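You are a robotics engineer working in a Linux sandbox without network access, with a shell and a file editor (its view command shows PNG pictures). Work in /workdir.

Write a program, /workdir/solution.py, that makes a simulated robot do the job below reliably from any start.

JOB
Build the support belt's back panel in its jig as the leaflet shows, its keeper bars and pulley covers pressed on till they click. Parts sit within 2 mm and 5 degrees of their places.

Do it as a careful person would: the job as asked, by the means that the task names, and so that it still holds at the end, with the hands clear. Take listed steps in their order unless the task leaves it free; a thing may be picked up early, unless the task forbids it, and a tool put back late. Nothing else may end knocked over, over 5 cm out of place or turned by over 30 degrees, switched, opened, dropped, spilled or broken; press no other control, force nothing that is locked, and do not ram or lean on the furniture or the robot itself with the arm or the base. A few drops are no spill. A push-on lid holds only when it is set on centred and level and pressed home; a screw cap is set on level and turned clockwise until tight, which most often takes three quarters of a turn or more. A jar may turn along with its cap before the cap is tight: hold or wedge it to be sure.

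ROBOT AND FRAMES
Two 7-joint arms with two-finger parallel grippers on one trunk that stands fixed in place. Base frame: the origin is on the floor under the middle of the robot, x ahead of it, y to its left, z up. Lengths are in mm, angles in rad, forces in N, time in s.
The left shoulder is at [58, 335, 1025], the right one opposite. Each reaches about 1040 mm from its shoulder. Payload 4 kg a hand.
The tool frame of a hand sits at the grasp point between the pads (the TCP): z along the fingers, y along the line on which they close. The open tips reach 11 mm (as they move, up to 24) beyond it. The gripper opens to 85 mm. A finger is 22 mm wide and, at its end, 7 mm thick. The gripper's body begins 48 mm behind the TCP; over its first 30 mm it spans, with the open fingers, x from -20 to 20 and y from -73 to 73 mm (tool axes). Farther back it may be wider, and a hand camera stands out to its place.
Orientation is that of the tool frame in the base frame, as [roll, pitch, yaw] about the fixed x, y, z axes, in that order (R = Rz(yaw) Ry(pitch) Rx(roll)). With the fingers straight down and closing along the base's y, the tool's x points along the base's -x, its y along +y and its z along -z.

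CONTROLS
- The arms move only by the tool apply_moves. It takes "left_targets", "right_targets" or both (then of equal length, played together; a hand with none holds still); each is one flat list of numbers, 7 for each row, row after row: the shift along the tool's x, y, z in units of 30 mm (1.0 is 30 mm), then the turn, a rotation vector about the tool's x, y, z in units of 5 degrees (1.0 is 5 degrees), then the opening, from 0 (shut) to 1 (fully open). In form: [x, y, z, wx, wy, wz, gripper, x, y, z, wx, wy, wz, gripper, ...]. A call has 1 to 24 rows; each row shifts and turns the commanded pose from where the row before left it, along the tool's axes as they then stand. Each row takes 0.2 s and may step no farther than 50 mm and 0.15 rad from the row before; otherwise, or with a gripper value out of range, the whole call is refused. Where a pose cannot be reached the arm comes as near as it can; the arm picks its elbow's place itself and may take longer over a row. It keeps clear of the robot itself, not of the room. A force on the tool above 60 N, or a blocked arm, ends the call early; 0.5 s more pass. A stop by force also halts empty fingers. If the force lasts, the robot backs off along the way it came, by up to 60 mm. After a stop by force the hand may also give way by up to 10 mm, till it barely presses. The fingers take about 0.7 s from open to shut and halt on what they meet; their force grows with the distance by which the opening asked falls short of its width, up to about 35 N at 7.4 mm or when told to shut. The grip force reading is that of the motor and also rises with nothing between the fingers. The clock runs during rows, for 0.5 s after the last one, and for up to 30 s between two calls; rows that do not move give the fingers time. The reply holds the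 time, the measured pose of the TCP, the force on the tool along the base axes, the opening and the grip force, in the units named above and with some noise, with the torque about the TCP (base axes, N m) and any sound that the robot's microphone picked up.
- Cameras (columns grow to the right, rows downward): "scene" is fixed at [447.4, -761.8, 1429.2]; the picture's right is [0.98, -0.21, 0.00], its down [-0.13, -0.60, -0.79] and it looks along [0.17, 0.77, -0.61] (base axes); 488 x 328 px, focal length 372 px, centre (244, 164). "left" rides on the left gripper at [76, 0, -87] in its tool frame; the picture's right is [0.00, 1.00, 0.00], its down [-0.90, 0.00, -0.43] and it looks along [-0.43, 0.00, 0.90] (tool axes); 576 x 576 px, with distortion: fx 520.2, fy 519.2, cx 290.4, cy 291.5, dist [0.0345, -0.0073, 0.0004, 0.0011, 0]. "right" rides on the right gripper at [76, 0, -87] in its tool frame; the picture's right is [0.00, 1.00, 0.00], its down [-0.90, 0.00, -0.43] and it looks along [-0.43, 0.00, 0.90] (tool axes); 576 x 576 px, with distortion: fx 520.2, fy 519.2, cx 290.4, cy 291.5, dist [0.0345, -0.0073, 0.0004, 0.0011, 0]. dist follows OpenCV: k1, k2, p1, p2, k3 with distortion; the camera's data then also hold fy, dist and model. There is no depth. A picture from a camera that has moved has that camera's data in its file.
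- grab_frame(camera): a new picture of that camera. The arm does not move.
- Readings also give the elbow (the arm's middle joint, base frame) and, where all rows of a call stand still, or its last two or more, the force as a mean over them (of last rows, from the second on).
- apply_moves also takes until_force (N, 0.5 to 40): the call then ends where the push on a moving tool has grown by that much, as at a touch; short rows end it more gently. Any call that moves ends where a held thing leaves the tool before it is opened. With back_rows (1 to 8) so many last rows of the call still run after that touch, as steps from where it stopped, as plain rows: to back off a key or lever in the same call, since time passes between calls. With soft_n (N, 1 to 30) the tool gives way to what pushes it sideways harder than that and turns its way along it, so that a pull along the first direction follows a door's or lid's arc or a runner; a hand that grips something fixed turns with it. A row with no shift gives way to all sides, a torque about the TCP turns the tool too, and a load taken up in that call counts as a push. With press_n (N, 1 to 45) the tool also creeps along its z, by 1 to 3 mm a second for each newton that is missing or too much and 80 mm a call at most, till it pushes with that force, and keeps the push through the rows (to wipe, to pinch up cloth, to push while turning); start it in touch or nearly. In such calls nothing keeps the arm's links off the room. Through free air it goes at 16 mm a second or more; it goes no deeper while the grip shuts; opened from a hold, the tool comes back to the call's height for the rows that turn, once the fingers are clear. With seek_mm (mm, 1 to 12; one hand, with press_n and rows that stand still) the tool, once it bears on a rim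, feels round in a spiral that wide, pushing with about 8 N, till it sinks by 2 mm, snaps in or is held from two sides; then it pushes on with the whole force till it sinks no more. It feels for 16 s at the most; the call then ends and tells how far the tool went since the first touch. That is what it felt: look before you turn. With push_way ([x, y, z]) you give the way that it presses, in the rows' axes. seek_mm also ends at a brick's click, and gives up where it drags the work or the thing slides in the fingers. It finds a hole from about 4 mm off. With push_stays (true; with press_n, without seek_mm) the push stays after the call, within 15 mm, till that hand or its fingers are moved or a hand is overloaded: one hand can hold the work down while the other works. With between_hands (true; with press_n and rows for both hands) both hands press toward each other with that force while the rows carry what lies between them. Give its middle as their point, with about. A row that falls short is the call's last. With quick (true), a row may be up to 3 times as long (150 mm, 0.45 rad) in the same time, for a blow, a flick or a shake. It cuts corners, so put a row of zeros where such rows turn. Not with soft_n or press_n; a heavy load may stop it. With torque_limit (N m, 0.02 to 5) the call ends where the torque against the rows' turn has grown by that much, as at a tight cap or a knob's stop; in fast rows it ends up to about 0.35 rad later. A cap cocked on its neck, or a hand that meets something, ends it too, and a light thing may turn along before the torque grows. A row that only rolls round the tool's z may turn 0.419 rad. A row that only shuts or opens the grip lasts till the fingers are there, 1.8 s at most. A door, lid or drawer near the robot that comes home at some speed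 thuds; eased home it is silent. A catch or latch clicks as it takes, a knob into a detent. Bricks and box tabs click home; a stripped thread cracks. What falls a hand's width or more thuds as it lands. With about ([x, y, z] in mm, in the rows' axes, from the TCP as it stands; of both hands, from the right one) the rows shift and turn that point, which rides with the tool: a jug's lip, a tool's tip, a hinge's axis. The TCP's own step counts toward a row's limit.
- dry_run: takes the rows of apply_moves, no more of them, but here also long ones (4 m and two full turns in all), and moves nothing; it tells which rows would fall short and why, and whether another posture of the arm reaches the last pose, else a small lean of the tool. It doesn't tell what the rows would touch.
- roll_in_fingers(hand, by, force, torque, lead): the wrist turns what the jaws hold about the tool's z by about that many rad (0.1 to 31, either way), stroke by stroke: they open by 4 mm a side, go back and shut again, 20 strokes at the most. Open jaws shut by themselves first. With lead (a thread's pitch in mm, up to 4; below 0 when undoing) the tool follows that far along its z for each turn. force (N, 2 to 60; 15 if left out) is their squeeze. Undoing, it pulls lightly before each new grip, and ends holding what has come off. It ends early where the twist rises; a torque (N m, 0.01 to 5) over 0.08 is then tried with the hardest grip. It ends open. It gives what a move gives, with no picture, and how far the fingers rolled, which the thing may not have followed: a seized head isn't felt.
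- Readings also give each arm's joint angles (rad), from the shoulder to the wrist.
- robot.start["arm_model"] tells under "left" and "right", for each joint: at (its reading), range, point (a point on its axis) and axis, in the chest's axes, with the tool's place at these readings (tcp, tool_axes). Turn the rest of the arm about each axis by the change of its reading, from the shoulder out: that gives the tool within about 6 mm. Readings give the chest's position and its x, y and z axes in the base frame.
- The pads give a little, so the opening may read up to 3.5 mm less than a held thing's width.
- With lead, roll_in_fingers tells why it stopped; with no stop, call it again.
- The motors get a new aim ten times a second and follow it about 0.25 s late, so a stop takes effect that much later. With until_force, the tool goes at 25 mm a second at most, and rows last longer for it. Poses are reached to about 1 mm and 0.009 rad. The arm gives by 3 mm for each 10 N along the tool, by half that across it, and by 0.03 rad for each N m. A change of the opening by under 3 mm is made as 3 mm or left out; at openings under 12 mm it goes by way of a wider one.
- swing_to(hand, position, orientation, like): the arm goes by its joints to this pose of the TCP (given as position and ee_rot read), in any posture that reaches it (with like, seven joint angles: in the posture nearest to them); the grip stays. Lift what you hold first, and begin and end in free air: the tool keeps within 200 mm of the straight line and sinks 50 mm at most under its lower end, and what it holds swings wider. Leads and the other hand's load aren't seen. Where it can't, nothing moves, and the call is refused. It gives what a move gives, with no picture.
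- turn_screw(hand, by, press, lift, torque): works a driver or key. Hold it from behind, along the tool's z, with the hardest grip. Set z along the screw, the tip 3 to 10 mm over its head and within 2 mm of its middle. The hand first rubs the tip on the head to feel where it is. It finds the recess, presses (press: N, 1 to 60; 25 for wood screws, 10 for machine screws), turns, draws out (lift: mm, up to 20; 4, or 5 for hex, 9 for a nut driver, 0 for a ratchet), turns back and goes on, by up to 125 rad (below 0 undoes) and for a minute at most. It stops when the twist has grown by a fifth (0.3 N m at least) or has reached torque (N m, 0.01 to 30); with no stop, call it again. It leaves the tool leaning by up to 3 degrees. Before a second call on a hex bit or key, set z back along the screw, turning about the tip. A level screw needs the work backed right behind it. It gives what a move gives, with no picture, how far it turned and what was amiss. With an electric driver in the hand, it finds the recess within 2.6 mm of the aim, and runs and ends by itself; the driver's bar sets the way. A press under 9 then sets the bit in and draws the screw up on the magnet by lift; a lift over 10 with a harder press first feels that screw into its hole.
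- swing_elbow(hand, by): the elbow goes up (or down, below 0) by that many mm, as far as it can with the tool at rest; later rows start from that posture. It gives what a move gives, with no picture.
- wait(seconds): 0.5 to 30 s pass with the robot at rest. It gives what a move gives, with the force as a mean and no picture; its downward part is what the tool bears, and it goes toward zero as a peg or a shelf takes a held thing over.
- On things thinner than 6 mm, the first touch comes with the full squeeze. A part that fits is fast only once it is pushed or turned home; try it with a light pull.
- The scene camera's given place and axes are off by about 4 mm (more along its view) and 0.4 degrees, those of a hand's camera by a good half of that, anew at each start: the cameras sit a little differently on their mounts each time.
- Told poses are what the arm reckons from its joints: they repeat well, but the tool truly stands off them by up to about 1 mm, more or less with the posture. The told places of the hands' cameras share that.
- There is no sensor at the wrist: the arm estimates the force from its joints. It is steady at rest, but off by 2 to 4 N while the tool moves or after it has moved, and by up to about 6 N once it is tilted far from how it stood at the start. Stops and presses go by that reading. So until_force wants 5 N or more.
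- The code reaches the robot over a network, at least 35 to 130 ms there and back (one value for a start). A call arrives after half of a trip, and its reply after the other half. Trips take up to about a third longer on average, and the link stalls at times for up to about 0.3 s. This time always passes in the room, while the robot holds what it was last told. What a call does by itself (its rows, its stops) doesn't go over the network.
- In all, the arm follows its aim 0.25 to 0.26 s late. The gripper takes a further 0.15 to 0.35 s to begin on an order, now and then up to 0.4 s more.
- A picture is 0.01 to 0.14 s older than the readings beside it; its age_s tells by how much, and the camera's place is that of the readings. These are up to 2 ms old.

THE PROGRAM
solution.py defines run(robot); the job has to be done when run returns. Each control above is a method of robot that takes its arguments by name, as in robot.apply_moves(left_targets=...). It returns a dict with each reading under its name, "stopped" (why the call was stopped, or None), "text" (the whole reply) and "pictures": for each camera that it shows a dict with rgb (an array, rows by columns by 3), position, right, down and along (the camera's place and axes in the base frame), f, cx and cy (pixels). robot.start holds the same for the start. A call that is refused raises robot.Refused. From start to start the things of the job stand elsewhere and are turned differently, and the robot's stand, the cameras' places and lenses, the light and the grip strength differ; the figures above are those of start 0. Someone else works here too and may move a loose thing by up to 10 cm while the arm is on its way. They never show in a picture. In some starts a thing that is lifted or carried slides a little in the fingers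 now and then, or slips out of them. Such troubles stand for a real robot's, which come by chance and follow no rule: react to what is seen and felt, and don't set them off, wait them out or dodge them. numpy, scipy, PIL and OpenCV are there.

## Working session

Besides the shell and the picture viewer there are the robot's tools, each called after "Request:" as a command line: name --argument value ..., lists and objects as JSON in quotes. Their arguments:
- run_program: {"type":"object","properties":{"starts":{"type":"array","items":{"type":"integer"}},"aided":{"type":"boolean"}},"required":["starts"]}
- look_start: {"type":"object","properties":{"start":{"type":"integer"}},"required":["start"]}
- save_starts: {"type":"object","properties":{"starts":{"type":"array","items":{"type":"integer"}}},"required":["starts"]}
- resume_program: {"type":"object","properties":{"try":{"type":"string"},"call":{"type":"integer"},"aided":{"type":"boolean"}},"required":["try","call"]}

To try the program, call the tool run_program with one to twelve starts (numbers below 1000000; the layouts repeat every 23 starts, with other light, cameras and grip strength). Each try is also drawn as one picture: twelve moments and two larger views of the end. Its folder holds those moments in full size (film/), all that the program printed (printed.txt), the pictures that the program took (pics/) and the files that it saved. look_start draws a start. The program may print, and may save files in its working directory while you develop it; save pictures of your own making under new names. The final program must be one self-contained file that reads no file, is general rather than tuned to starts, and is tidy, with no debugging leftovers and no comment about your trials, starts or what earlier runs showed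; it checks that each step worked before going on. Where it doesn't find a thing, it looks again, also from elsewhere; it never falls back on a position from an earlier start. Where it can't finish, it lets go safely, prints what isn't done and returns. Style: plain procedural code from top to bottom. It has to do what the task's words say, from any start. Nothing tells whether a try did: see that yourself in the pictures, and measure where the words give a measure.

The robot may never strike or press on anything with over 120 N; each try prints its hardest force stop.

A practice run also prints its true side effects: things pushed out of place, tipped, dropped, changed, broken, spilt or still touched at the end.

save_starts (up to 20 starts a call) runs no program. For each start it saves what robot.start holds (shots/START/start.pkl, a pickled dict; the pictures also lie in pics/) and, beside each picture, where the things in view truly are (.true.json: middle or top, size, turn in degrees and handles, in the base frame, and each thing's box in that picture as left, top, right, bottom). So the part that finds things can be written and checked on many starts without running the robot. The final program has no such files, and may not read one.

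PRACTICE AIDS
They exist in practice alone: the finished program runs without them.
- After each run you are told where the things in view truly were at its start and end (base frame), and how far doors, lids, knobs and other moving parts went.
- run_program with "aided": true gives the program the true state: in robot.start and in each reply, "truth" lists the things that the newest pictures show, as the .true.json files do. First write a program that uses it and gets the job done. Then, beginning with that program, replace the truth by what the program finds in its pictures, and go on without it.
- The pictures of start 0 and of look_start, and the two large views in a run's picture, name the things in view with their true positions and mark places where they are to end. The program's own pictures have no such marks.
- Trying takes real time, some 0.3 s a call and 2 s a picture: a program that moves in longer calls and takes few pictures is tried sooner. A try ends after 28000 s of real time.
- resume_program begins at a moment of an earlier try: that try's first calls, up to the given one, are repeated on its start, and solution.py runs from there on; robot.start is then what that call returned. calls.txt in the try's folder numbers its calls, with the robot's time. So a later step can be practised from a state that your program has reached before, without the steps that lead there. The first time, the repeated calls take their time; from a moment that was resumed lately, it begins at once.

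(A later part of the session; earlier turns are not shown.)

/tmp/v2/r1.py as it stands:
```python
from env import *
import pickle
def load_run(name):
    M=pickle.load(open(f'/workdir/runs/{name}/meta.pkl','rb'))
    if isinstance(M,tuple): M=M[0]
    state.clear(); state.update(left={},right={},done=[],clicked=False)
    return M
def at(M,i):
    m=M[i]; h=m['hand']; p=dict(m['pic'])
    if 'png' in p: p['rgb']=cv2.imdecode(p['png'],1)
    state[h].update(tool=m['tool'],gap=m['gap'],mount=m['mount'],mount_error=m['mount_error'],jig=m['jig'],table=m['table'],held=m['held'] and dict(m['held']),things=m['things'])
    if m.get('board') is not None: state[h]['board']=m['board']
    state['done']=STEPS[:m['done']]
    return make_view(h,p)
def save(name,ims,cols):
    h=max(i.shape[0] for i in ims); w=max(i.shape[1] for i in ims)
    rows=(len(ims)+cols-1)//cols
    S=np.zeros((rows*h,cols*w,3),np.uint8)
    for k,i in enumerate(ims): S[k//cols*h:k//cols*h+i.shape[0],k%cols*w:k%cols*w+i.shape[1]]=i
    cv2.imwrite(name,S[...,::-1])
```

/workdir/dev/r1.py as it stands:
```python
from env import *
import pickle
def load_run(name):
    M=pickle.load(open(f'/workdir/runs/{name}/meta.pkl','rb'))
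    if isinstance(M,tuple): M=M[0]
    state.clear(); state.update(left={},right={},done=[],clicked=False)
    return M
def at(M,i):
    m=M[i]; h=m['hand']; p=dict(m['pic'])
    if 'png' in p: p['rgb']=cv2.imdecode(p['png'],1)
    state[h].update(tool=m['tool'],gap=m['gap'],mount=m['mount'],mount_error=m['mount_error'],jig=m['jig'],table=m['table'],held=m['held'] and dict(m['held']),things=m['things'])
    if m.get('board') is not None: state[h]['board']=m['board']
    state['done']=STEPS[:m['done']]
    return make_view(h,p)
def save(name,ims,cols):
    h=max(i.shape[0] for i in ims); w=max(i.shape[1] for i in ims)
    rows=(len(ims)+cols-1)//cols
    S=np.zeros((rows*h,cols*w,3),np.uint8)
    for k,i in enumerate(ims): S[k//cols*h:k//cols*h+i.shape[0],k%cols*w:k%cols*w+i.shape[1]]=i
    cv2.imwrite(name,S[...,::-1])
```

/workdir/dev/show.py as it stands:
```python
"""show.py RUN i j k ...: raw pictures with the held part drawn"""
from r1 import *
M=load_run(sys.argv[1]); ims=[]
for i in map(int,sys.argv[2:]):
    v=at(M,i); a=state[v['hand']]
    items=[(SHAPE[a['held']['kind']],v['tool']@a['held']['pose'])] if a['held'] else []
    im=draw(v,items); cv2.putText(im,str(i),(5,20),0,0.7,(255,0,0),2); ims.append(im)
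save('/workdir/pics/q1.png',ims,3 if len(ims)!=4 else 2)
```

Request:
run_program --starts '[300,301,302,303,304,305,306,307]'

```text
start 300: the program ran to its end; ended at 486 s after 298 calls; force stops 0; side effects: none; picture: runs/032_start300/film.png
truly, at the start (base frame, mm): wide stay middle [658.0, 386.0, 755.0], turned -81.0 degrees; wide stay middle [676.0, 280.0, 755.0], turned -81.0 degrees; narrow stay middle [667.0, 333.0, 755.0], turned -81.0 degrees; narrow stay middle [684.0, 229.0, 755.0], turned -81.0 degrees; lace pulley middle [746.0, -244.0, 752.0], turned -23.0 degrees; lace pulley middle [633.0, -245.0, 752.0], turned 118.0 degrees; lace pulley middle [665.0, -301.0, 752.0], turned 42.0 degrees; lace pulley middle [609.0, -167.0, 750.0], turned 98.0 degrees; keeper bar middle [791.0, 355.0, 752.0], turned -100.0 degrees; pulley cover middle [765.0, -197.0, 752.0], turned -100.0 degrees; keeper bar middle [868.0, 398.0, 752.0], turned 87.0 degrees; pulley cover middle [719.0, -320.0, 752.0], turned -2.0 degrees; stay board middle [725.0, 316.0, 744.0], turned -81.0 degrees; pulley board middle [736.0, -287.0, 744.0], turned -99.0 degrees; back shell middle [770.0, 5.0, 760.0], turned -90.0 degrees; panel jig middle [770.0, 5.0, 748.0], turned -90.0 degrees
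truly, at the end (base frame, mm): wide stay middle [771.0, -14.0, 761.0], turned -90.0 degrees; wide stay middle [771.0, 24.0, 761.0], turned -90.0 degrees; narrow stay middle [693.0, 204.0, 754.0], turned -11.0 degrees; narrow stay middle [681.0, 213.0, 754.0], turned -10.0 degrees; lace pulley middle [746.0, -244.0, 752.0], turned -23.0 degrees; lace pulley middle [633.0, -245.0, 752.0], turned 118.0 degrees; lace pulley middle [665.0, -301.0, 752.0], turned 42.0 degrees; lace pulley middle [609.0, -167.0, 750.0], turned 98.0 degrees; keeper bar middle [791.0, 355.0, 752.0], turned -100.0 degrees; pulley cover middle [765.0, -197.0, 752.0], turned -100.0 degrees; keeper bar middle [868.0, 398.0, 752.0], turned 87.0 degrees; pulley cover middle [719.0, -320.0, 752.0], turned -2.0 degrees; stay board middle [726.0, 316.0, 744.0], turned -81.0 degrees; pulley board middle [736.0, -287.0, 744.0], turned -99.0 degrees
Trying again: the wide stay is not between the fingers.
Trying again: the wide stay is not between the fingers.
Trying again: the narrow stay is not between the fingers.
Trying again: the narrow stay is not between the fingers.
Trying again: the fingers met something beside the narrow stay.
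Trying again: the fingers met something beside the narrow stay.
Trying again: the fingers met something beside the narrow stay.
Trying again: the fingers met something beside the narrow stay.
Trying again: the fingers met something beside the narrow stay.
Stopping: a narrow stay could not be mounted.
Not mounted: narrow stay, narrow stay, keeper bar, keeper bar, pulley, pulley, pulley, pulley, cover, cover.

start 301: the program ran to its end; ended at 842 s after 532 calls; force stops 0; side effects: none; picture: runs/032_start301/film.png
truly, at the start (base frame, mm): wide stay middle [605.0, 304.0, 755.0], turned -85.0 degrees; wide stay middle [633.0, 207.0, 755.0], turned -86.0 degrees; narrow stay middle [609.0, 250.0, 755.0], turned -85.0 degrees; narrow stay middle [618.0, 145.0, 755.0], turned -85.0 degrees; lace pulley middle [596.0, -400.0, 752.0], turned -38.0 degrees; lace pulley middle [727.0, -411.0, 752.0], turned 74.0 degrees; lace pulley middle [563.0, -265.0, 748.0], turned 163.0 degrees; lace pulley middle [540.0, -327.0, 751.0], turned 83.0 degrees; keeper bar middle [731.0, 234.0, 752.0], turned -85.0 degrees; pulley cover middle [782.0, -320.0, 752.0], turned -65.0 degrees; keeper bar middle [810.0, 241.0, 752.0], turned -86.0 degrees; pulley cover middle [804.0, -416.0, 752.0], turned -164.0 degrees; stay board middle [666.0, 229.0, 744.0], turned -85.0 degrees; pulley board middle [682.0, -379.0, 744.0], turned -91.0 degrees; back shell middle [720.0, -95.0, 760.0], turned -90.0 degrees; panel jig middle [720.0, -95.0, 748.0], turned -90.0 degrees
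truly, at the end (base frame, mm): wide stay middle [720.0, -115.0, 761.0], turned -90.0 degrees; wide stay middle [720.0, -77.0, 761.0], turned -90.0 degrees; narrow stay middle [719.0, -150.0, 761.0], turned -90.0 degrees; narrow stay middle [720.0, -42.0, 761.0], turned -90.0 degrees; keeper bar middle [788.0, -96.0, 763.0], turned -90.0 degrees; pulley cover middle [719.0, 12.0, 769.0], turned -90.0 degrees; keeper bar middle [650.0, -96.0, 763.0], turned -90.0 degrees; pulley cover middle [719.0, -204.0, 769.0], turned -90.0 degrees; pulley board middle [682.0, -379.0, 744.0], turned -91.0 degrees; stay board middle [666.0, 229.0, 744.0], turned -85.0 degrees
Trying again: the narrow stay is not between the fingers.
Trying again: the narrow stay is not between the fingers.
Trying again: the keeper bar is not between the fingers.
Trying again: the keeper bar is not between the fingers.
Trying again: the keeper bar is not between the fingers.
Trying again: the pulley is not between the fingers.
Trying again: the pulley is not between the fingers.
Trying again: the cover is not between the fingers.
Trying again: the cover is not between the fingers.
The back panel is built.

start 302: the program ran to its end; ended at 964 s after 598 calls; force stops 0; side effects: none; picture: runs/032_start302/film.png
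truly, at the start (base frame, mm): wide stay middle [631.0, 337.0, 755.0], turned -84.0 degrees; wide stay middle [641.0, 230.0, 755.0], turned -84.0 degrees; narrow stay middle [636.0, 284.0, 755.0], turned -84.0 degrees; narrow stay middle [613.0, 164.0, 755.0], turned -73.0 degrees; lace pulley middle [535.0, -216.0, 744.0], turned -158.0 degrees; lace pulley middle [545.0, -283.0, 750.0], turned 91.0 degrees; lace pulley middle [749.0, -362.0, 752.0], turned 3.0 degrees; lace pulley middle [558.0, -370.0, 752.0], turned 127.0 degrees; keeper bar middle [758.0, 270.0, 752.0], turned -84.0 degrees; pulley cover middle [729.0, -284.0, 752.0], turned 77.0 degrees; keeper bar middle [843.0, 307.0, 752.0], turned -66.0 degrees; pulley cover middle [817.0, -309.0, 752.0], turned -154.0 degrees; pulley board middle [690.0, -330.0, 744.0], turned -90.0 degrees; back shell middle [720.0, -45.0, 760.0], turned -90.0 degrees; stay board middle [693.0, 263.0, 744.0], turned -84.0 degrees; panel jig middle [720.0, -45.0, 748.0], turned -90.0 degrees
truly, at the end (base frame, mm): wide stay middle [719.0, -65.0, 761.0], turned -90.0 degrees; wide stay middle [720.0, -26.0, 761.0], turned -90.0 degrees; narrow stay middle [719.0, 9.0, 761.0], turned -90.0 degrees; narrow stay middle [720.0, -99.0, 761.0], turned -90.0 degrees; keeper bar middle [788.0, -45.0, 763.0], turned -90.0 degrees; pulley cover middle [719.0, 63.0, 769.0], turned 90.0 degrees; keeper bar middle [650.0, -45.0, 763.0], turned -90.0 degrees; pulley cover middle [719.0, -153.0, 769.0], turned -90.0 degrees; pulley board middle [690.0, -330.0, 744.0], turned -90.0 degrees; stay board middle [693.0, 263.0, 744.0], turned -84.0 degrees
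Trying again: the narrow stay is not between the fingers.
Trying again: the narrow stay is not between the fingers.
Trying again: the keeper bar no longer lies where it did.
Trying again: the keeper bar is not between the fingers.
Trying again: the keeper bar is not between the fingers.
Trying again: the pulley is not between the fingers.
Trying again: the pulley is not between the fingers.
Trying again: the pulley is not between the fingers.
Trying again: the pulley is not between the fingers.
The back panel is built.

start 303: the program ran to its end; ended at 838 s after 536 calls; force stops 0; side effects: none; picture: runs/032_start303/film.png
truly, at the start (base frame, mm): wide stay middle [622.0, 351.0, 755.0], turned -90.0 degrees; wide stay middle [621.0, 243.0, 755.0], turned -90.0 degrees; narrow stay middle [621.0, 297.0, 755.0], turned -90.0 degrees; narrow stay middle [627.0, 209.0, 755.0], turned 86.0 degrees; lace pulley middle [678.0, -323.0, 752.0], turned 22.0 degrees; lace pulley middle [563.0, -312.0, 752.0], turned -34.0 degrees; lace pulley middle [708.0, -233.0, 752.0], turned -68.0 degrees; lace pulley middle [554.0, -383.0, 752.0], turned 67.0 degrees; keeper bar middle [761.0, 284.0, 752.0], turned 79.0 degrees; pulley cover middle [790.0, -280.0, 752.0], turned -143.0 degrees; keeper bar middle [840.0, 341.0, 744.0], turned -90.0 degrees; pulley cover middle [801.0, -379.0, 752.0], turned 87.0 degrees; pulley board middle [691.0, -332.0, 744.0], turned -88.0 degrees; back shell middle [720.0, -45.0, 760.0], turned -90.0 degrees; panel jig middle [720.0, -45.0, 748.0], turned -90.0 degrees; stay board middle [676.0, 271.0, 744.0], turned -90.0 degrees
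truly, at the end (base frame, mm): wide stay middle [720.0, -27.0, 761.0], turned -90.0 degrees; wide stay middle [720.0, -64.0, 761.0], turned -90.0 degrees; narrow stay middle [720.0, -99.0, 761.0], turned -90.0 degrees; narrow stay middle [720.0, 9.0, 761.0], turned 90.0 degrees; lace pulley middle [697.0, -153.0, 759.0], turned -55.0 degrees; keeper bar middle [788.0, -45.0, 763.0], turned -90.0 degrees; keeper bar middle [650.0, -45.0, 763.0], turned -90.0 degrees; pulley cover middle [719.0, -153.0, 769.0], turned 90.0 degrees; pulley board middle [691.0, -332.0, 744.0], turned -88.0 degrees; stay board middle [676.0, 271.0, 744.0], turned -90.0 degrees
Trying again: the wide stay is not between the fingers.
Trying again: the wide stay is not between the fingers.
Trying again: the wide stay is not between the fingers.
The wide stay does not sit right; taking it again.
Trying again: the keeper bar is not between the fingers.
Trying again: the pulley is not between the fingers.
Trying again: the pulley is not between the fingers.
Trying again: the pulley is not between the fingers.
The back panel is built.

start 304: the program ran to its end; ended at 873 s after 547 calls; force stops 0; side effects: none; picture: runs/032_start304/film.png
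truly, at the start (base frame, mm): wide stay middle [646.0, 451.0, 755.0], turned -89.0 degrees; wide stay middle [648.0, 344.0, 755.0], turned -89.0 degrees; narrow stay middle [647.0, 398.0, 755.0], turned -89.0 degrees; narrow stay middle [650.0, 292.0, 755.0], turned -89.0 degrees; lace pulley middle [646.0, -189.0, 752.0], turned -51.0 degrees; lace pulley middle [630.0, -235.0, 752.0], turned -168.0 degrees; lace pulley middle [676.0, -258.0, 752.0], turned -123.0 degrees; lace pulley middle [589.0, -273.0, 752.0], turned 60.0 degrees; keeper bar middle [768.0, 375.0, 752.0], turned -89.0 degrees; pulley cover middle [793.0, -188.0, 752.0], turned -107.0 degrees; keeper bar middle [820.0, 376.0, 752.0], turned -89.0 degrees; pulley cover middle [781.0, -282.0, 752.0], turned 9.0 degrees; pulley board middle [693.0, -259.0, 744.0], turned -85.0 degrees; back shell middle [720.0, 55.0, 760.0], turned -90.0 degrees; panel jig middle [720.0, 55.0, 748.0], turned -90.0 degrees; stay board middle [703.0, 373.0, 744.0], turned -89.0 degrees
truly, at the end (base frame, mm): wide stay middle [719.0, 35.0, 761.0], turned -90.0 degrees; wide stay middle [720.0, 73.0, 761.0], turned -90.0 degrees; narrow stay middle [720.0, 0.0, 761.0], turned -90.0 degrees; narrow stay middle [719.0, 109.0, 761.0], turned -90.0 degrees; keeper bar middle [788.0, 55.0, 763.0], turned 90.0 degrees; pulley cover middle [719.0, -53.0, 769.0], turned -90.0 degrees; keeper bar middle [650.0, 55.0, 763.0], turned 90.0 degrees; pulley cover middle [720.0, 163.0, 769.0], turned 90.0 degrees; stay board middle [703.0, 373.0, 744.0], turned -89.0 degrees; pulley board middle [693.0, -259.0, 744.0], turned -85.0 degrees
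Trying again: the wide stay is not between the fingers.
Trying again: the keeper bar is not between the fingers.
Trying again: the keeper bar is not between the fingers.
Trying again: the pulley is not between the fingers.
Trying again: the pulley is not between the fingers.
Trying again: the pulley is not between the fingers.
The back panel is built.

start 305: the program ran to its end; ended at 893 s after 546 calls; force stops 0; side effects: none; picture: runs/032_start305/film.png
truly, at the start (base frame, mm): wide stay middle [612.0, 300.0, 755.0], turned -80.0 degrees; wide stay middle [630.0, 193.0, 755.0], turned -80.0 degrees; narrow stay middle [621.0, 246.0, 755.0], turned -80.0 degrees; narrow stay middle [638.0, 142.0, 755.0], turned -80.0 degrees; lace pulley middle [594.0, -363.0, 752.0], turned -102.0 degrees; lace pulley middle [614.0, -308.0, 752.0], turned 144.0 degrees; lace pulley middle [780.0, -295.0, 752.0], turned 64.0 degrees; lace pulley middle [656.0, -278.0, 750.0], turned 162.0 degrees; keeper bar middle [743.0, 241.0, 752.0], turned -80.0 degrees; pulley cover middle [815.0, -432.0, 752.0], turned -155.0 degrees; keeper bar middle [790.0, 321.0, 752.0], turned 119.0 degrees; pulley cover middle [711.0, -401.0, 752.0], turned 93.0 degrees; stay board middle [679.0, 230.0, 744.0], turned -80.0 degrees; pulley board middle [696.0, -384.0, 744.0], turned -91.0 degrees; back shell middle [720.0, -95.0, 760.0], turned -90.0 degrees; panel jig middle [720.0, -95.0, 748.0], turned -90.0 degrees
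truly, at the end (base frame, mm): wide stay middle [720.0, -114.0, 761.0], turned -90.0 degrees; wide stay middle [720.0, -76.0, 761.0], turned -90.0 degrees; narrow stay middle [720.0, -149.0, 761.0], turned -90.0 degrees; narrow stay middle [720.0, -42.0, 761.0], turned -90.0 degrees; keeper bar middle [788.0, -95.0, 763.0], turned -90.0 degrees; pulley cover middle [719.0, -203.0, 769.0], turned -90.0 degrees; keeper bar middle [650.0, -95.0, 763.0], turned 90.0 degrees; pulley cover middle [720.0, 13.0, 769.0], turned 90.0 degrees; pulley board middle [696.0, -384.0, 744.0], turned -91.0 degrees; stay board middle [679.0, 230.0, 744.0], turned -80.0 degrees
Trying again: the wide stay is not between the fingers.
Trying again: the wide stay is not between the fingers.
Trying again: the wide stay could not be handed over.
Trying again: the wide stay is not between the fingers.
Trying again: the wide stay is not between the fingers.
Trying again: the narrow stay is not between the fingers.
Trying again: the pulley is not between the fingers.
Trying again: the pulley is not between the fingers.
The back panel is built.

start 306: the program ran to its end; ended at 1077 s after 588 calls; force stops 0; side effects: none; picture: runs/032_start306/film.png
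truly, at the start (base frame, mm): wide stay middle [632.0, 357.0, 755.0], turned -84.0 degrees; wide stay middle [644.0, 250.0, 755.0], turned -84.0 degrees; narrow stay middle [638.0, 304.0, 755.0], turned -84.0 degrees; narrow stay middle [649.0, 198.0, 755.0], turned -84.0 degrees; lace pulley middle [705.0, -233.0, 752.0], turned -79.0 degrees; lace pulley middle [563.0, -384.0, 752.0], turned 104.0 degrees; lace pulley middle [546.0, -249.0, 751.0], turned 101.0 degrees; lace pulley middle [715.0, -384.0, 752.0], turned -138.0 degrees; keeper bar middle [760.0, 291.0, 752.0], turned -84.0 degrees; pulley cover middle [810.0, -283.0, 752.0], turned -32.0 degrees; keeper bar middle [805.0, 333.0, 752.0], turned 107.0 degrees; pulley cover middle [638.0, -278.0, 752.0], turned -141.0 degrees
truly, at the end (base frame, mm): wide stay middle [721.0, -64.0, 761.0], turned -90.0 degrees; wide stay middle [721.0, -26.0, 761.0], turned -90.0 degrees; narrow stay middle [720.0, -99.0, 761.0], turned -90.0 degrees; narrow stay middle [721.0, 9.0, 761.0], turned -90.0 degrees; lace pulley middle [743.0, 63.0, 759.0], turned 94.0 degrees; lace pulley middle [699.0, 63.0, 759.0], turned 135.0 degrees; lace pulley middle [626.0, -70.0, 757.0], turned -47.0 degrees; lace pulley middle [743.0, -153.0, 759.0], turned -123.0 degrees; keeper bar middle [789.0, -45.0, 763.0], turned -90.0 degrees; pulley cover middle [810.0, -283.0, 752.0], turned -32.0 degrees; keeper bar middle [651.0, -45.0, 763.0], turned 90.0 degrees; pulley cover middle [638.0, -278.0, 752.0], turned -141.0 degrees; pulley board middle [690.0, -330.0, 744.0], turned -90.0 degrees; stay board middle [696.0, 284.0, 744.0], turned -84.0 degrees
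Trying again: the keeper bar is not between the fingers.
Trying again: the pulley is not between the fingers.
Trying again: the pulley is not between the fingers.
Trying again: no pulley was found that can be gripped.
Trying again: no pulley was found that can be gripped.
Trying again: no pulley was found that can be gripped.
Trying again: no pulley was found that can be gripped.
Trying again: no pulley was found that can be gripped.
Trying again: no pulley was found that can be gripped.
Trying again: no pulley was found that can be gripped.
Trying again: no pulley was found that can be gripped.
Trying again: no pulley was found that can be gripped.
Trying again: no pulley was found that can be gripped.
Trying again: no pulley was found that can be gripped.
Trying again: no pulley was found that can be gripped.
Stopping: a pulley could not be mounted.
Not mounted: pulley, cover, cover.

start 307: the program ran to its end; ended at 1300 s after 738 calls; force stops 0; side effects: panel jig was pushed out of place; picture: runs/032_start307/film.png
truly, at the start (base frame, mm): wide stay middle [632.0, 280.0, 755.0], turned -88.0 degrees; wide stay middle [636.0, 172.0, 755.0], turned -88.0 degrees; narrow stay middle [634.0, 226.0, 755.0], turned -88.0 degrees; narrow stay middle [638.0, 120.0, 755.0], turned -88.0 degrees; lace pulley middle [819.0, -362.0, 752.0], turned -13.0 degrees; lace pulley middle [692.0, -329.0, 752.0], turned 27.0 degrees; lace pulley middle [677.0, -431.0, 752.0], turned -88.0 degrees; lace pulley middle [602.0, -329.0, 752.0], turned 43.0 degrees; keeper bar middle [760.0, 180.0, 752.0], turned -75.0 degrees; pulley cover middle [747.0, -427.0, 752.0], turned 74.0 degrees; keeper bar middle [532.0, 231.0, 749.0], turned -88.0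 degrees; pulley cover middle [546.0, -296.0, 750.0], turned -179.0 degrees; stay board middle [690.0, 202.0, 744.0], turned -88.0 degrees; back shell middle [720.0, -95.0, 760.0], turned -90.0 degrees; panel jig middle [720.0, -95.0, 748.0], turned -90.0 degrees
truly, at the end (base frame, mm): wide stay middle [670.0, -92.0, 761.0], turned -92.0 degrees; wide stay middle [670.0, -54.0, 761.0], turned -92.0 degrees; narrow stay middle [668.0, -128.0, 761.0], turned -92.0 degrees; narrow stay middle [672.0, -20.0, 761.0], turned -92.0 degrees; keeper bar middle [601.0, -71.0, 763.0], turned -92.0 degrees; pulley cover middle [747.0, -427.0, 752.0], turned 74.0 degrees; keeper bar middle [739.0, -76.0, 763.0], turned -92.0 degrees; pulley cover middle [546.0, -296.0, 750.0], turned -179.0 degrees; pulley board middle [695.0, -391.0, 744.0], turned -88.0 degrees; stay board middle [689.0, 204.0, 744.0], turned -88.0 degrees
Trying again: the narrow stay is not between the fingers.
Trying again: the pulley is not between the fingers.
Trying again: the pulley is not between the fingers.
Trying again: the pulley is not between the fingers.
Trying again: the pulley is not between the fingers.
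Trying again: no pulley was found that can be gripped.
Trying again: no pulley was found that can be gripped.
Trying again: no pulley was found that can be gripped.
Trying again: no pulley was found that can be gripped.
Trying again: the pulley is not between the fingers.
Trying again: the pulley is not between the fingers.
Trying again: the pulley is not between the fingers.
Trying again: no pulley was found that can be gripped.
Trying again: the pulley is not between the fingers.
Stopping: a pulley could not be mounted.
Not mounted: pulley, cover, cover.
```

```bash
cd /workdir && ./lg2.sh 032_start300 032_start307 | cut -c1-1500; grep -n -A60 "=====.*narrow" runs/032_start300/log.txt | grep -v review | cut -c1-250 | tail -48
```

```text
## 032_start300
70#12 wide stay: s P(t0 dir) [#16 the wide stay is not between the fingers] s P(t0 dir) [#20 the wide stay is not between the fingers] s P(t2 dir) i-0.2 M(0.1 -0.2 -0.1|0.5 s0.93)
158#28 wide stay: s P(t0 dir) i0.3 M(0.1 -0.1 -0.4|1.2 s0.93)
195#36 narrow stay: s P(t0 dir) [#40 the narrow stay is not between the fingers] s P(t90 none) DRAG#43 P(t0 none) DRAG#45 s P(t0 none) DRAG#49 s P(t1 none) DRAG#53 s P(t0 none) DRAG#57 s P(t0 none) DRAG#61 s P(t0 stage) lay#66 [#66 the narrow stay is not between the fingers] s P(t91 stage) [#71 the fingers met something beside the narrow stay] s P(t92 stage) [#76 the fingers met something beside the narrow stay] s P(t92 stage) [#81 the fingers met something beside the narrow stay] s P(t90 stage) [#86 the fingers met something beside the narrow stay] s P(t91 stage) [#91 the fingers met something beside the narrow stay] | end  478.2 
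## 032_start307
71#12 wide stay: s P(t0 dir) i2.2 i-0.2 M(0.2 -0.1 -0.4|1.2 s0.95)
113#21 wide stay: s P(t0 dir) i1.0 M(0.2 -0.2 -0.4|1.0 s0.94)
150#29 narrow stay: s P(t0 dir) i2.9 i0.2 M(0.3 -0.4 0.2|0.7 s0.95)
192#38 narrow stay: s P(t0 dir) [#42 the narrow stay is not between the fingers] s P(t0 dir) i0.4 M(0.1 0.4 0.3|0.7 s0.95)
255#50 keeper bar: s P(t40 stage) lay#55 s P(t0 dir) i5.0 <snap> p22 M(0.1 -0.1 1.4|1.5 s0.88)
356#64 keeper bar: s P(t0 dir) i7.2 i7.0 i1.9 <snap> p22 M(0.5 -0.0 1.3|1.5 s0.83)
416#75 pulley: s P(t0 dir) [#79 the pulley is not between the fingers] s P(t90 stage) lay#83 [#83 the pulley is not between the fingers] s P(t22 none) DRAG#86 P(t0 dir) i14.5 i-0.1 M(0.3 0.6 0.3|0.5 s0.77)
511#94 pulley: s P(t0 dir) i0.2 M(0.6 -0.1 0.9|1.0 s0.78)
545#102 pulley: s P(t0 dir) [#106 the pulley is not between the fingers] s P(t5 dir) [#110 the pulley is not between the fingers] s P(t1 dir) i0.1 M(0.1 0.3 0.7|0.9 s0.78)
631#119 pulley: s s P(t22 none) DRAG#123 s P(t23 none) DRAG#126 s s P(t23 none) DRAG#130 s s s s P(t23 none) DRAG#136 s P(t23 none) DRAG#139 [#139 no pulley was found that can be gripped] s P(t23 none) DRAG#143 s s P(t23 none) DRAG#147 s s s s P(t23 none) DRAG#153 s P(t24 none) DRAG#156 [#156 no pulley was found that can be gripped] s P(t23 none) DRAG#160 s s P(t23 none) DRAG#164 s s s s P(t23 none) DRAG#170 s P(t23 none) DRAG#173 [#173 no pulley was found that can be gripped] s P(t23 none) DRAG#177 s s P(t23 none) DRAG#181 s s s s P(t23 none) DRAG#187 s P(t23 none) DRAG#190 [#190 no pulley was found that can be gripped] s P(t23 none) DRAG#194 s s P(t24 none) DRAG#198 s s s s P(t23 none) DRAG#204 s P(t23 stage) [#208 the pulley is not between the fingers] s P(t15 none) DRAG#212 M(0.3 0.1 0.1|0.4 s0.76) M(0.4 0.1 0.8|0.8 s0.77) M(0.3 -0.1 0.8|1.1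 s0.75) s P(t15 none) DRAG#225 s P(t7 dir) [#230 the pulley is not between the fingers] s P(t9 stage) lay#235 [#235 the pulley is not between the fingers] s P(t20 none) DRAG#239 s P(t20 none) DRAG#242 s P(t20 none) DRAG#245 s s s s P(t20 none) DRAG#251 s P(t20 none) DRAG#254 [#254 no pulley was found that can be gripped] s P(t20 stage) [#259 the pulley is not between the fingers] | end 1290.1 
47: 195.7 #36 ===== narrow stay [  0. -54.  14.]
48- 198.9 #37 survey [740.48 309.76 747.42] ((keeper bar [792. 356. 748.] 0.91) (narrow stay [668. 334. 747.] 0.82) (narrow stay [685. 229. 747.] 0.82) (keeper bar [869. 399. 745.] 0.75))
49- 208.3 #39 part [666.81 332.96 747.65] 9.32 0.00 (0.35 True 25 [ 0.42 -0.   -0.91 -3.88  0.   33.58])
50- 210.7 #40 hover [-0.28 -0.08 -0.04] [-0.04 -0.02  0.05] 0.83
51- 215.2 #40 gripped 12.70 [0.58 0.08 0.27] [ 0.4 -0.4  1.1]
52- 220.8 #40   move left [706.4 141.2 823.5] off [-60.9  190.5    0.29] CHAOS DROP narrow stay
53- 220.8 #40 SETBACK the narrow stay is not between the fingers
54- 226.2 #41 survey [706.4  141.2  747.42] ((narrow stay [685. 229. 747.] 0.89) (keeper bar [792. 356. 747.] 0.85) (narrow stay [693. 205. 751.] 0.73) (keeper bar [868. 401. 746.] 0.67))
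55- 236.2 #43 part [692.8  204.27 753.58] -177.66 89.92 None
56- 236.2 #43 DRAG None
57- 239.3 #45 part [683.86 228.5  747.65] 9.40 0.00 None
58- 239.3 #45 DRAG [17.32 10.    0.  ]
59- 245.8 #45   move left [688.6 230.2 788.3] off [0.36 0.98 3.72] 
62- 251.9 #47 survey [701.18 238.5  747.75] ((keeper bar [792. 356. 748.] 0.92) (narrow stay [685. 229. 747.] 0.86) (keeper bar [869. 399. 745.] 0.79) (narrow stay [694. 205. 751.] 0.70))
63- 261.2 #49 part [683.84 228.48 747.65] 9.37 0.00 None
64- 261.2 #49 DRAG [17.32 10.    0.  ]
65- 267.4 #49   move left [688.6 228.4 788.1] off [ 0.38 -0.8   3.52] 
68- 273.5 #51 survey [701.16 238.48 747.49] ((keeper bar [791. 356. 748.] 0.91) (narrow stay [684. 229. 747.] 0.85) (keeper bar [868. 399. 745.] 0.78) (narrow stay [693. 205. 751.] 0.69))
69- 283.2 #53 part [683.7  228.76 747.55] 9.42 0.80 None
70- 283.2 #53 DRAG [10.   17.32  0.  ]
71- 290.0 #53   move left [687.6 228.9 788.4] off [-0.28 -0.52  3.92] stopped in row 9 (left hand): the force on the tool changed by as much as was asked; the c
72- 293.7 #53   move left [697.7 246.1 816.7] off [-0.1   0.9  -2.95] 
75- 298.6 #55 survey [693.7  246.08 747.35] ((keeper bar [792. 356. 748.] 0.92) (narrow stay [688. 235. 747.] 0.84) (keeper bar [869. 399. 745.] 0.78) (narrow stay [694. 206. 751.] 0.70))
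76- 307.0 #57 part [687.31 234.2  747.65] 8.90 0.00 None
77- 307.0 #57 DRAG [17.32 10.    0.  ]
78- 313.4 #57   move left [692.3 234.9 788.2] off [0.61 0.01 3.62] 
81- 319.5 #59 survey [704.63 244.2  747.73] ((keeper bar [791. 356. 748.] 0.92) (narrow stay [688. 235. 747.] 0.84) (keeper bar [868. 399. 745.] 0.80) (narrow stay [693. 206. 751.] 0.70))
82- 327.3 #61 part [687.22 234.21 747.65] 8.86 0.00 None
83- 327.3 #61 DRAG [17.32 10.    0.  ]
84- 333.8 #61   move left [691.9 234.6 788.2] off [ 0.29 -0.29  3.62] stopped in row 9 (left hand): the force on the tool changed by as much as was asked; the c
85- 336.2 #61   move left [709.7 243.6 785.8] off [ 0.66 -1.21 -2.41] 
86- 337.5 #61   move left [709.2 244.7 817.3] off [-0.5   1.1  -2.35] 
89- 342.5 #63 survey [704.54 244.21 747.61] ((keeper bar [792. 357. 748.] 0.91) (narrow stay [688. 236. 747.] 0.84) (keeper bar [869. 400. 745.] 0.79) (narrow stay [694. 206. 751.] 0.70))
90- 351.6 #65 part [687.28 235.1  747.65] 8.84 0.00 (14.69 False 26 [-0.09 -0.14 -0.99  0.37  3.02 34.82])
91- 355.0 #66 hover [-0.5  -0.21  0.08] [ 0.08  0.16 -0.1 ] 0.92
92- 359.3 #66 gripped 13.10 [ 0.28 -0.06  0.93] [0.9 0.1 2.1]
93- 361.0 #66 lay down [670.86 249.83 748.33] 0.00
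94- 364.2 #66   move left [671.5 252.4 825.2] off [ 0.01 -0.35 -0.2 ] CHAOS DROP narrow stay
95- 364.2 #66 SETBACK the narrow stay is not between the fingers
98- 372.4 #68 survey [671.5  252.4  747.38] ((keeper bar [792. 356. 748.] 0.91) (keeper bar [869. 399. 744.] 0.77) (narrow stay [683. 205. 751.] 0.68))
99- 381.6 #70 part [693.47 197.72 753.16] -173.40 90.81 (7.11 False 14 [-0.09 -1.   -0.    0.35 23.34 13.7 ])
100- 383.9 #71 hover [-0.14 -1.38 -0.09] [0.   0.21 0.03] 0.45
101- 386.6 #71   move left [692.3 211.3 785.7] off [ 0.61 -0.23  9.39] stopped in row 6 (left hand): the force on the tool changed by as much as was asked; the c
102- 386.6 #71 SETBACK the fingers met something beside the narrow stay
105- 395.4 #73 survey [692.3  211.3  747.33] ((keeper bar [792. 356. 748.] 0.91) (keeper bar [869. 399. 745.] 0.79) (narrow stay [683. 206. 751.] 0.71))
106- 405.4 #75 part [693.03 197.73 753.14] -173.01 91.78 (7.15 False 14 [-0.09 -1.   -0.    0.35 23.34 13.7 ])
107- 407.7 #76 hover [-0.63 -1.18 -0.33] [-0.07  0.02 -0.17] 0.43
```

```bash
cd /workdir/dev && python3 show.py 032_start300 41 42 68 69 && cp ../pics/q1.png ../pics/q2.png && python3 show.py 032_start307 121 122 233 257 && cp ../pics/q1.png ../pics/q3.png; cd ..; grep -n -A12 "CHAOS" runs/032_start306/log.txt | tail -14 | cut -c1-200; grep -n -B1 -A8 "DRAG" runs/032_start307/log.txt | sed -n 12,40p | cut -c1-200; grep -n "SETBACK no pulley" runs/032_start306/log.txt | head -1
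```

```text
126- 458.8 #80 gripped 24.00 [0.32 0.42 0.15] [ 0.6 -0.2  0.6]
127: 463.8 #80   move right [ 698.1 -135.6  817.2] off [ -36.89 -196.62   -0.5 ] CHAOS DROP pulley
128- 463.8 #80 SETBACK the pulley is not between the fingers
129- 469.3 #81 survey [ 698.1  -135.6   747.76] ((pulley [ 699. -214.  747.] 0.94) (pulley [ 715. -385.  748.] 0.93) (cover [ 638. -278.  748.] 0.89) (cover [ 811. -284.  748.] 0.89) (pulley [ 563. -3
130- 475.5 #83 part [ 698.06 -214.87  739.76] -0.00 0.00 (0.64 True 36 [ 0.    0.42 -0.91  0.   -7.82 27.78])
131- 478.7 #84 hover [-0.36 -0.34  0.03] [-0.02 -0.    0.  ] 0.81
132- 483.5 #84 gripped 23.60 [ 0.19 -0.17  0.05] [0.9 0.2 1. ]
133- 489.1 #85 held [ 0.35 -0.46 -0.  ] [0. 0. 0.] 0.80 loose z 2.0 pitch -9.6 
134- 489.1 #85 shell [719.76 -45.07 739.95] 0.07 [-0.31 -0.03  0.18]
135- 490.9 #86 held [ 0.    0.02 -0.  ] [-0.  0.  0.] 0.80 loose z 2.0 pitch -8.6 
136- 490.9 #86 shell [720.02 -45.03 739.96] 0.09 [0.26 0.04 0.01]
137- 494.8 #86 insert pulley 0 short -0.0 [0.88 0.11] [ 0.6 -0.2  2.5]
138- 501.6 #88 misfit pulley [ 0.49 -0.04  0.62] [0.49 0.04 0.73] 0.72
139- 501.6 #88 ===== pulley [-22. 108.  15.]
194- 644.9 #123 part [682.29 -97.35 758.23] -147.53 21.89 None
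195: 644.9 #123 DRAG [ -0. -20.   0.]
196- 658.1 #123   move right [684.6 -92.6 793.9] off [-0.04  0.34  5.39] stopped in row 9 (right hand): the force on the tool changed by as much as was asked; the 
197- 660.5 #123   move right [ 684.8 -106.8  795.7] off [0.22 5.83 1.79] 
198- 661.6 #123   move right [ 684.5 -112.6  813.2] off [-0.3  -5.8  -6.75] 
199- 665.2 #124 survey [ 682.29 -117.35  748.04] ((pulley [680. -98. 748.] 0.84) (cover [ 548. -296.  747.] 0.65) (cover [ 747. -426.  749.] 0.88))
200- 670.6 #126 part [ 680.63 -100.99  758.9 ] -150.91 23.11 None
201: 670.6 #126 DRAG None
202- 677.5 #127 survey [ 689.72 -399.73  748.04] ((cover [ 746. -427.  748.] 0.90) (cover [ 548. -297.  747.] 0.81) (pulley [ 681. -101.  759.] 0.84))
203- 682.0 #128 survey [ 689.72 -214.73  748.04] ((cover [ 746. -427.  749.] 0.88) (cover [ 548. -296.  747.] 0.80) (pulley [679. -97. 748.] 0.76))
204- 688.3 #130 part [ 680.59 -101.13  758.8 ] -150.79 23.16 None
205: 688.3 #130 DRAG None
206- 695.6 #131 survey [ 829.72 -424.73  748.04] ((cover [ 746. -427.  748.] 0.92) (cover [ 548. -296.  747.] 0.80) (pulley [ 681. -101.  759.] 0.76))
207- 700.1 #132 survey [ 559.72 -424.73  748.04] ((cover [ 746. -427.  749.] 0.88) (cover [ 546. -297.  747.] 0.85) (pulley [ 681. -101.  759.] 0.76))
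208- 704.1 #133 survey [ 689.72 -574.73  748.04] ((cover [ 746. -427.  749.] 0.78) (cover [ 546. -297.  747.] 0.85) (pulley [ 681. -101.  759.] 0.76))
209- 709.1 #134 survey [ 559.72 -194.73  748.04] ((cover [ 746. -427.  749.] 0.87) (cover [ 546. -296.  747.] 0.85) (pulley [682. -97. 748.] 0.75))
210- 715.2 #136 part [ 680.61 -100.96  758.59] -150.73 23.00 None
211: 715.2 #136 DRAG None
212- 722.3 #137 survey [689.72 -14.73 748.04] ((pulley [ 679. -100.  748.] 0.85) (cover [ 746. -427.  749.] 0.87) (cover [ 546. -296.  747.] 0.85))
213- 728.8 #139 part [ 680.54 -101.08  758.72] -150.80 23.11 None
214: 728.8 #139 DRAG None
215- 728.8 #139 SETBACK no pulley was found that can be gripped
216- 737.1 #140 review pulley True [0.29 0.83] 0.85
217- 737.1 #140 review pulley True [0.42 0.12] 0.84
218- 737.1 #140 review pulley True [0.   0.09] 0.86
219- 739.4 #141 survey [ 663.5  -147.    747.73] ((pulley [680. -98. 748.] 0.81) (cover [ 547. -296.  747.] 0.76) (cover [ 746. -427.  749.] 0.87))
220- 745.6 #143 part [ 680.6  -100.9   759.23] -150.35 23.40 None
221: 745.6 #143 DRAG None
222- 753.4 #144 survey [ 690.88 -401.03  747.73] ((cover [ 747. -427.  748.] 0.90) (cover [ 548. -297.  747.] 0.81) (pulley [ 681. -101.  759.] 0.81))
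177: 610.0 #113 SETBACK no pulley was found that can be gripped
```

View /workdir/pics/q2.png

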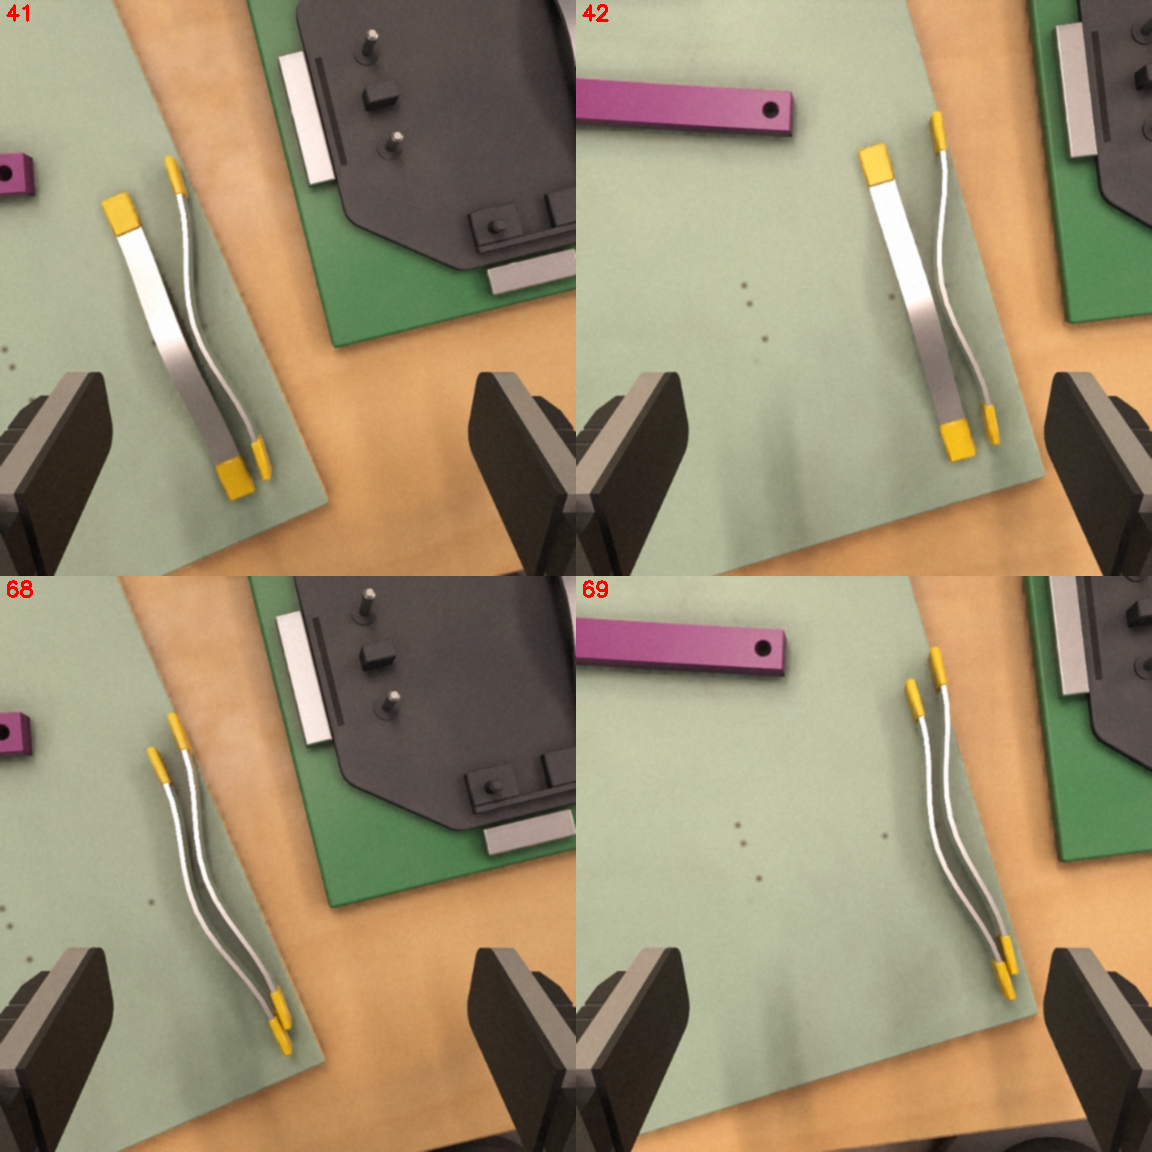

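View /workdir/pics/q3.png

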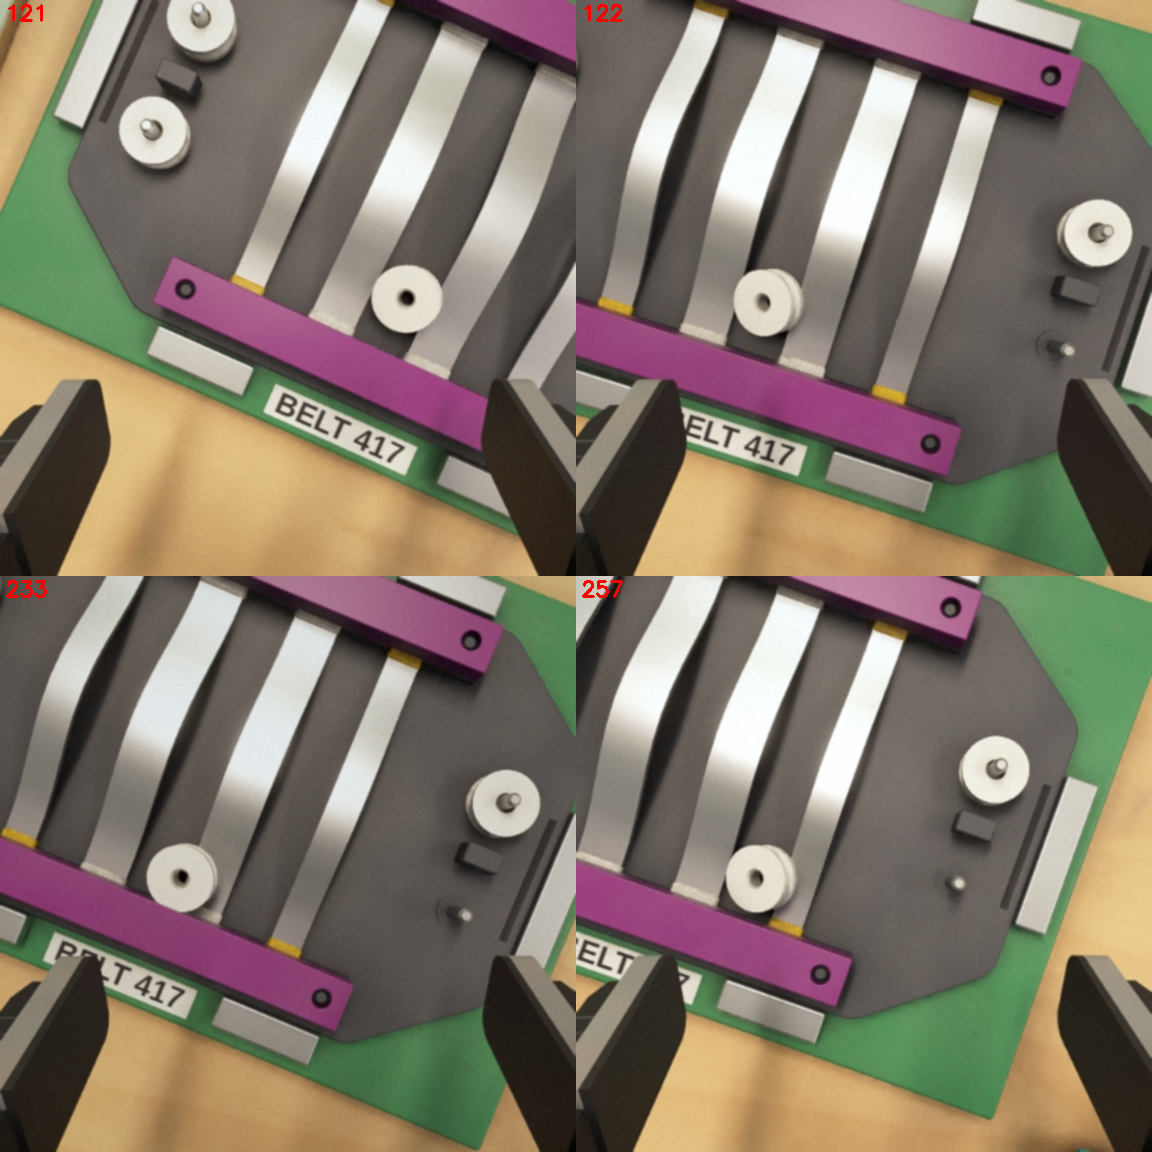

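```bash
cd /workdir && grep -v "survey\|review" runs/032_start307/log.txt | sed -n '/#204 part/,$p' | cut -c1-190; grep -n -B3 -A3 "#10[3-6] " runs/032_start306/log.txt | tail -22 | cut -c1-220; cd dev; python3 show.py 032_start306 105 107
```

```text
1016.2 #204 part [ 680.68 -101.17  758.64] -150.42 23.07 None
1016.2 #204 DRAG None
1028.2 #207 part [ 680.82 -101.12  759.59] -151.11 23.43 (25.43 False 36 [-0.03 -0.72 -0.69  0.36 15.55 28.53])
1035.1 #208 hover [ 0.21  0.07 -0.08] [-0.03 -0.01 -0.  ] 0.67
1040.0 #208   move right [ 682.4 -103.3  794.3] off [0.68 0.56 2.54] 
1040.0 #208 gripped 0.00 [0.61 0.74 2.35] [-1.5 -1.9  2.8]
1040.0 #208 SETBACK the pulley is not between the fingers
1054.9 #212 part [673.83 -97.29 756.72] -145.41 15.04 None
1054.9 #212 DRAG [-69.28  40.     0.  ]
1064.8 #212   move right [677.2 -93.8 792.8] off [ 0.55 -0.02  5.46] stopped in row 9 (right hand): the force on the tool changed by as much as was asked; the 
1072.6 #212   move right [618.7 -61.  790.1] off [11.22 -7.22 -2.71] 
1073.8 #212   move right [608.3 -54.6 810.7] off [-10.4    6.4   -9.25] 
1085.6 #218 misfit pulley [0.3  0.05 0.14] [0.3  0.05 0.36] 0.76
1088.5 #220 misfit pulley [0.38 0.15 0.8 ] [0.38 0.15 0.85] 0.77
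1091.5 #222 misfit pulley [ 0.35 -0.12  0.81] [0.35 0.13 1.08] 0.75
1100.2 #225 part [623.23 -72.05 756.88] -146.65 15.08 None
1100.2 #225 DRAG [ -0. -20.   0.]
1120.2 #225   move right [626.7 -68.1 792.6] off [0.72 0.13 5.11] stopped in row 9 (right hand): the force on the tool changed by as much as was asked; the 
1122.6 #225   move right [627.  -84.2 794.2] off [0.78 4.02 1.6 ] 
1123.8 #225   move right [626.3 -88.5 813.5] off [-0.7  -4.3  -6.45] 
1134.8 #229 part [623.28 -84.16 759.6 ] -87.40 6.87 (12.45 True 36 [-0.29 -0.5  -0.82  5.82 10.08 28.86])
1141.8 #230 hover [ 0.19  0.25 -0.06] [-0.  0.  0.] 0.75
1146.7 #230   move right [632.4 -90.3 794.7] off [ 2.33 -0.39  5.29] 
1146.7 #230 gripped 0.00 [ 2.04 -0.44  5.23] [ 0.1 -1.8  6.5]
1146.7 #230 SETBACK the pulley is not between the fingers
1150.2 #230   move right [629.8 -90.8 807.6] off [-2.09  0.49 -5.12] 
1163.9 #234 part [622.26 -81.66 759.41] -91.25 9.26 (11.87 False 36 [-0.   -0.5  -0.87  0.    9.77 27.67])
1169.2 #235 hover [ 0.06 -0.12  0.08] [-0.33 -0.02 -0.  ] 0.64
1173.8 #235 gripped 22.40 [-0.42 -0.27  0.21] [-0.2 -1.6  0. ]
1175.4 #235 lay down [ 600.5  -263.56  740.75] 0.00
1179.4 #235   move right [ 616.  -140.7  820.8] off [ 23.5  117.92   2.9 ] CHAOS DROP pulley
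1179.4 #235 SETBACK the pulley is not between the fingers
1193.7 #239 part [ 625.07 -113.82  758.56] -152.24 20.43 None
1193.7 #239 DRAG None
1206.7 #242 part [ 624.96 -114.    757.97] -153.01 19.96 None
1206.7 #242 DRAG None
1218.3 #245 part [ 624.9  -113.97  758.1 ] -152.63 20.04 None
1218.3 #245 DRAG None
1246.8 #251 part [ 624.85 -114.02  757.82] -153.33 20.12 None
1246.8 #251 DRAG None
1259.4 #254 part [ 625.01 -113.95  758.28] -152.60 20.28 None
1259.4 #254 DRAG None
1259.4 #254 SETBACK no pulley was found that can be gripped
1278.0 #258 part [ 624.89 -113.86  758.83] -153.31 20.33 (24.80 False 29 [ 0.11 -0.57 -0.81 -2.6  11.64 30.11])
1285.5 #259 hover [ 0.03  0.22 -0.  ] [-0.01 -0.   -0.  ] 0.60
1290.1 #259   move right [ 629.8 -114.3  793.4] off [ 2.31 -0.97  2.33] 
1290.1 #259 gripped 0.00 [ 2.31 -1.01  2.29] [ 0.2 -2.6  3.4]
1290.1 #259 SETBACK the pulley is not between the fingers
158- 561.4 #102 shell [719.49 -44.5  740.01] -0.35 [ 0.16 -0.12  0.43]
159- 563.7 #102   move right [ 734.1 -154.6  798. ] off [ 0.5   0.34 15.16] stopped in row 7 (right hand): the force on the tool changed by as much as was asked; the 
160- 563.7 #102 insert pulley 0 short 14.7 [0.5  0.34] [-0.5 -0.2  1.4]
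161: 564.7 #103 held [-0.    0.01  0.  ] [-0. -0. -0.] 0.76 loose z 2.3 pitch -8.6 
162: 564.7 #103 shell [719.54 -44.02 740.01] -0.28 [ 0.05  0.48 -0.  ]
163: 567.4 #103   move right [ 734.6 -155.1  797.6] off [ 0.84 -0.67 14.75] stopped in row 8 (right hand): the force on the tool changed by as much as was asked; the 
164: 567.4 #103 insert pulley 1 short 14.3 [ 0.84 -0.67] [-0.5  0.5  1.3]
165: 568.4 #104 held [-0.   -0.01  0.  ] [-0. -0. -0.] 0.76 loose z 2.0 pitch -9.5 
166: 568.4 #104 shell [719.69 -44.43 739.88] -0.07 [ 0.15 -0.41 -0.13]
167: 572.4 #104 insert pulley 2 short -0.4 [ 0.48 -0.1 ] [ 0.7 -1.3  0.2]
168: 579.5 #106 misfit pulley [ 0.43 -0.16  1.42] [0.43 0.16 1.82] 0.75
169: 579.5 #106 ===== pulley [ -22. -108.   15.]
170- 582.3 #107 survey [ 689.96 -349.44  747.68] ((cover [ 638. -279.  748.] 0.89) (cover [ 809. -284.  750.] 0.80))
171- 586.5 #108 survey [ 689.96 -164.44  747.68] ((cover [ 638. -278.  748.] 0.89) (cover [ 811. -283.  748.] 0.88))
172- 591.3 #109 survey [ 829.96 -374.44  747.68] ((cover [ 639. -279.  749.] 0.90) (cover [ 810. -284.  749.] 0.85))
```

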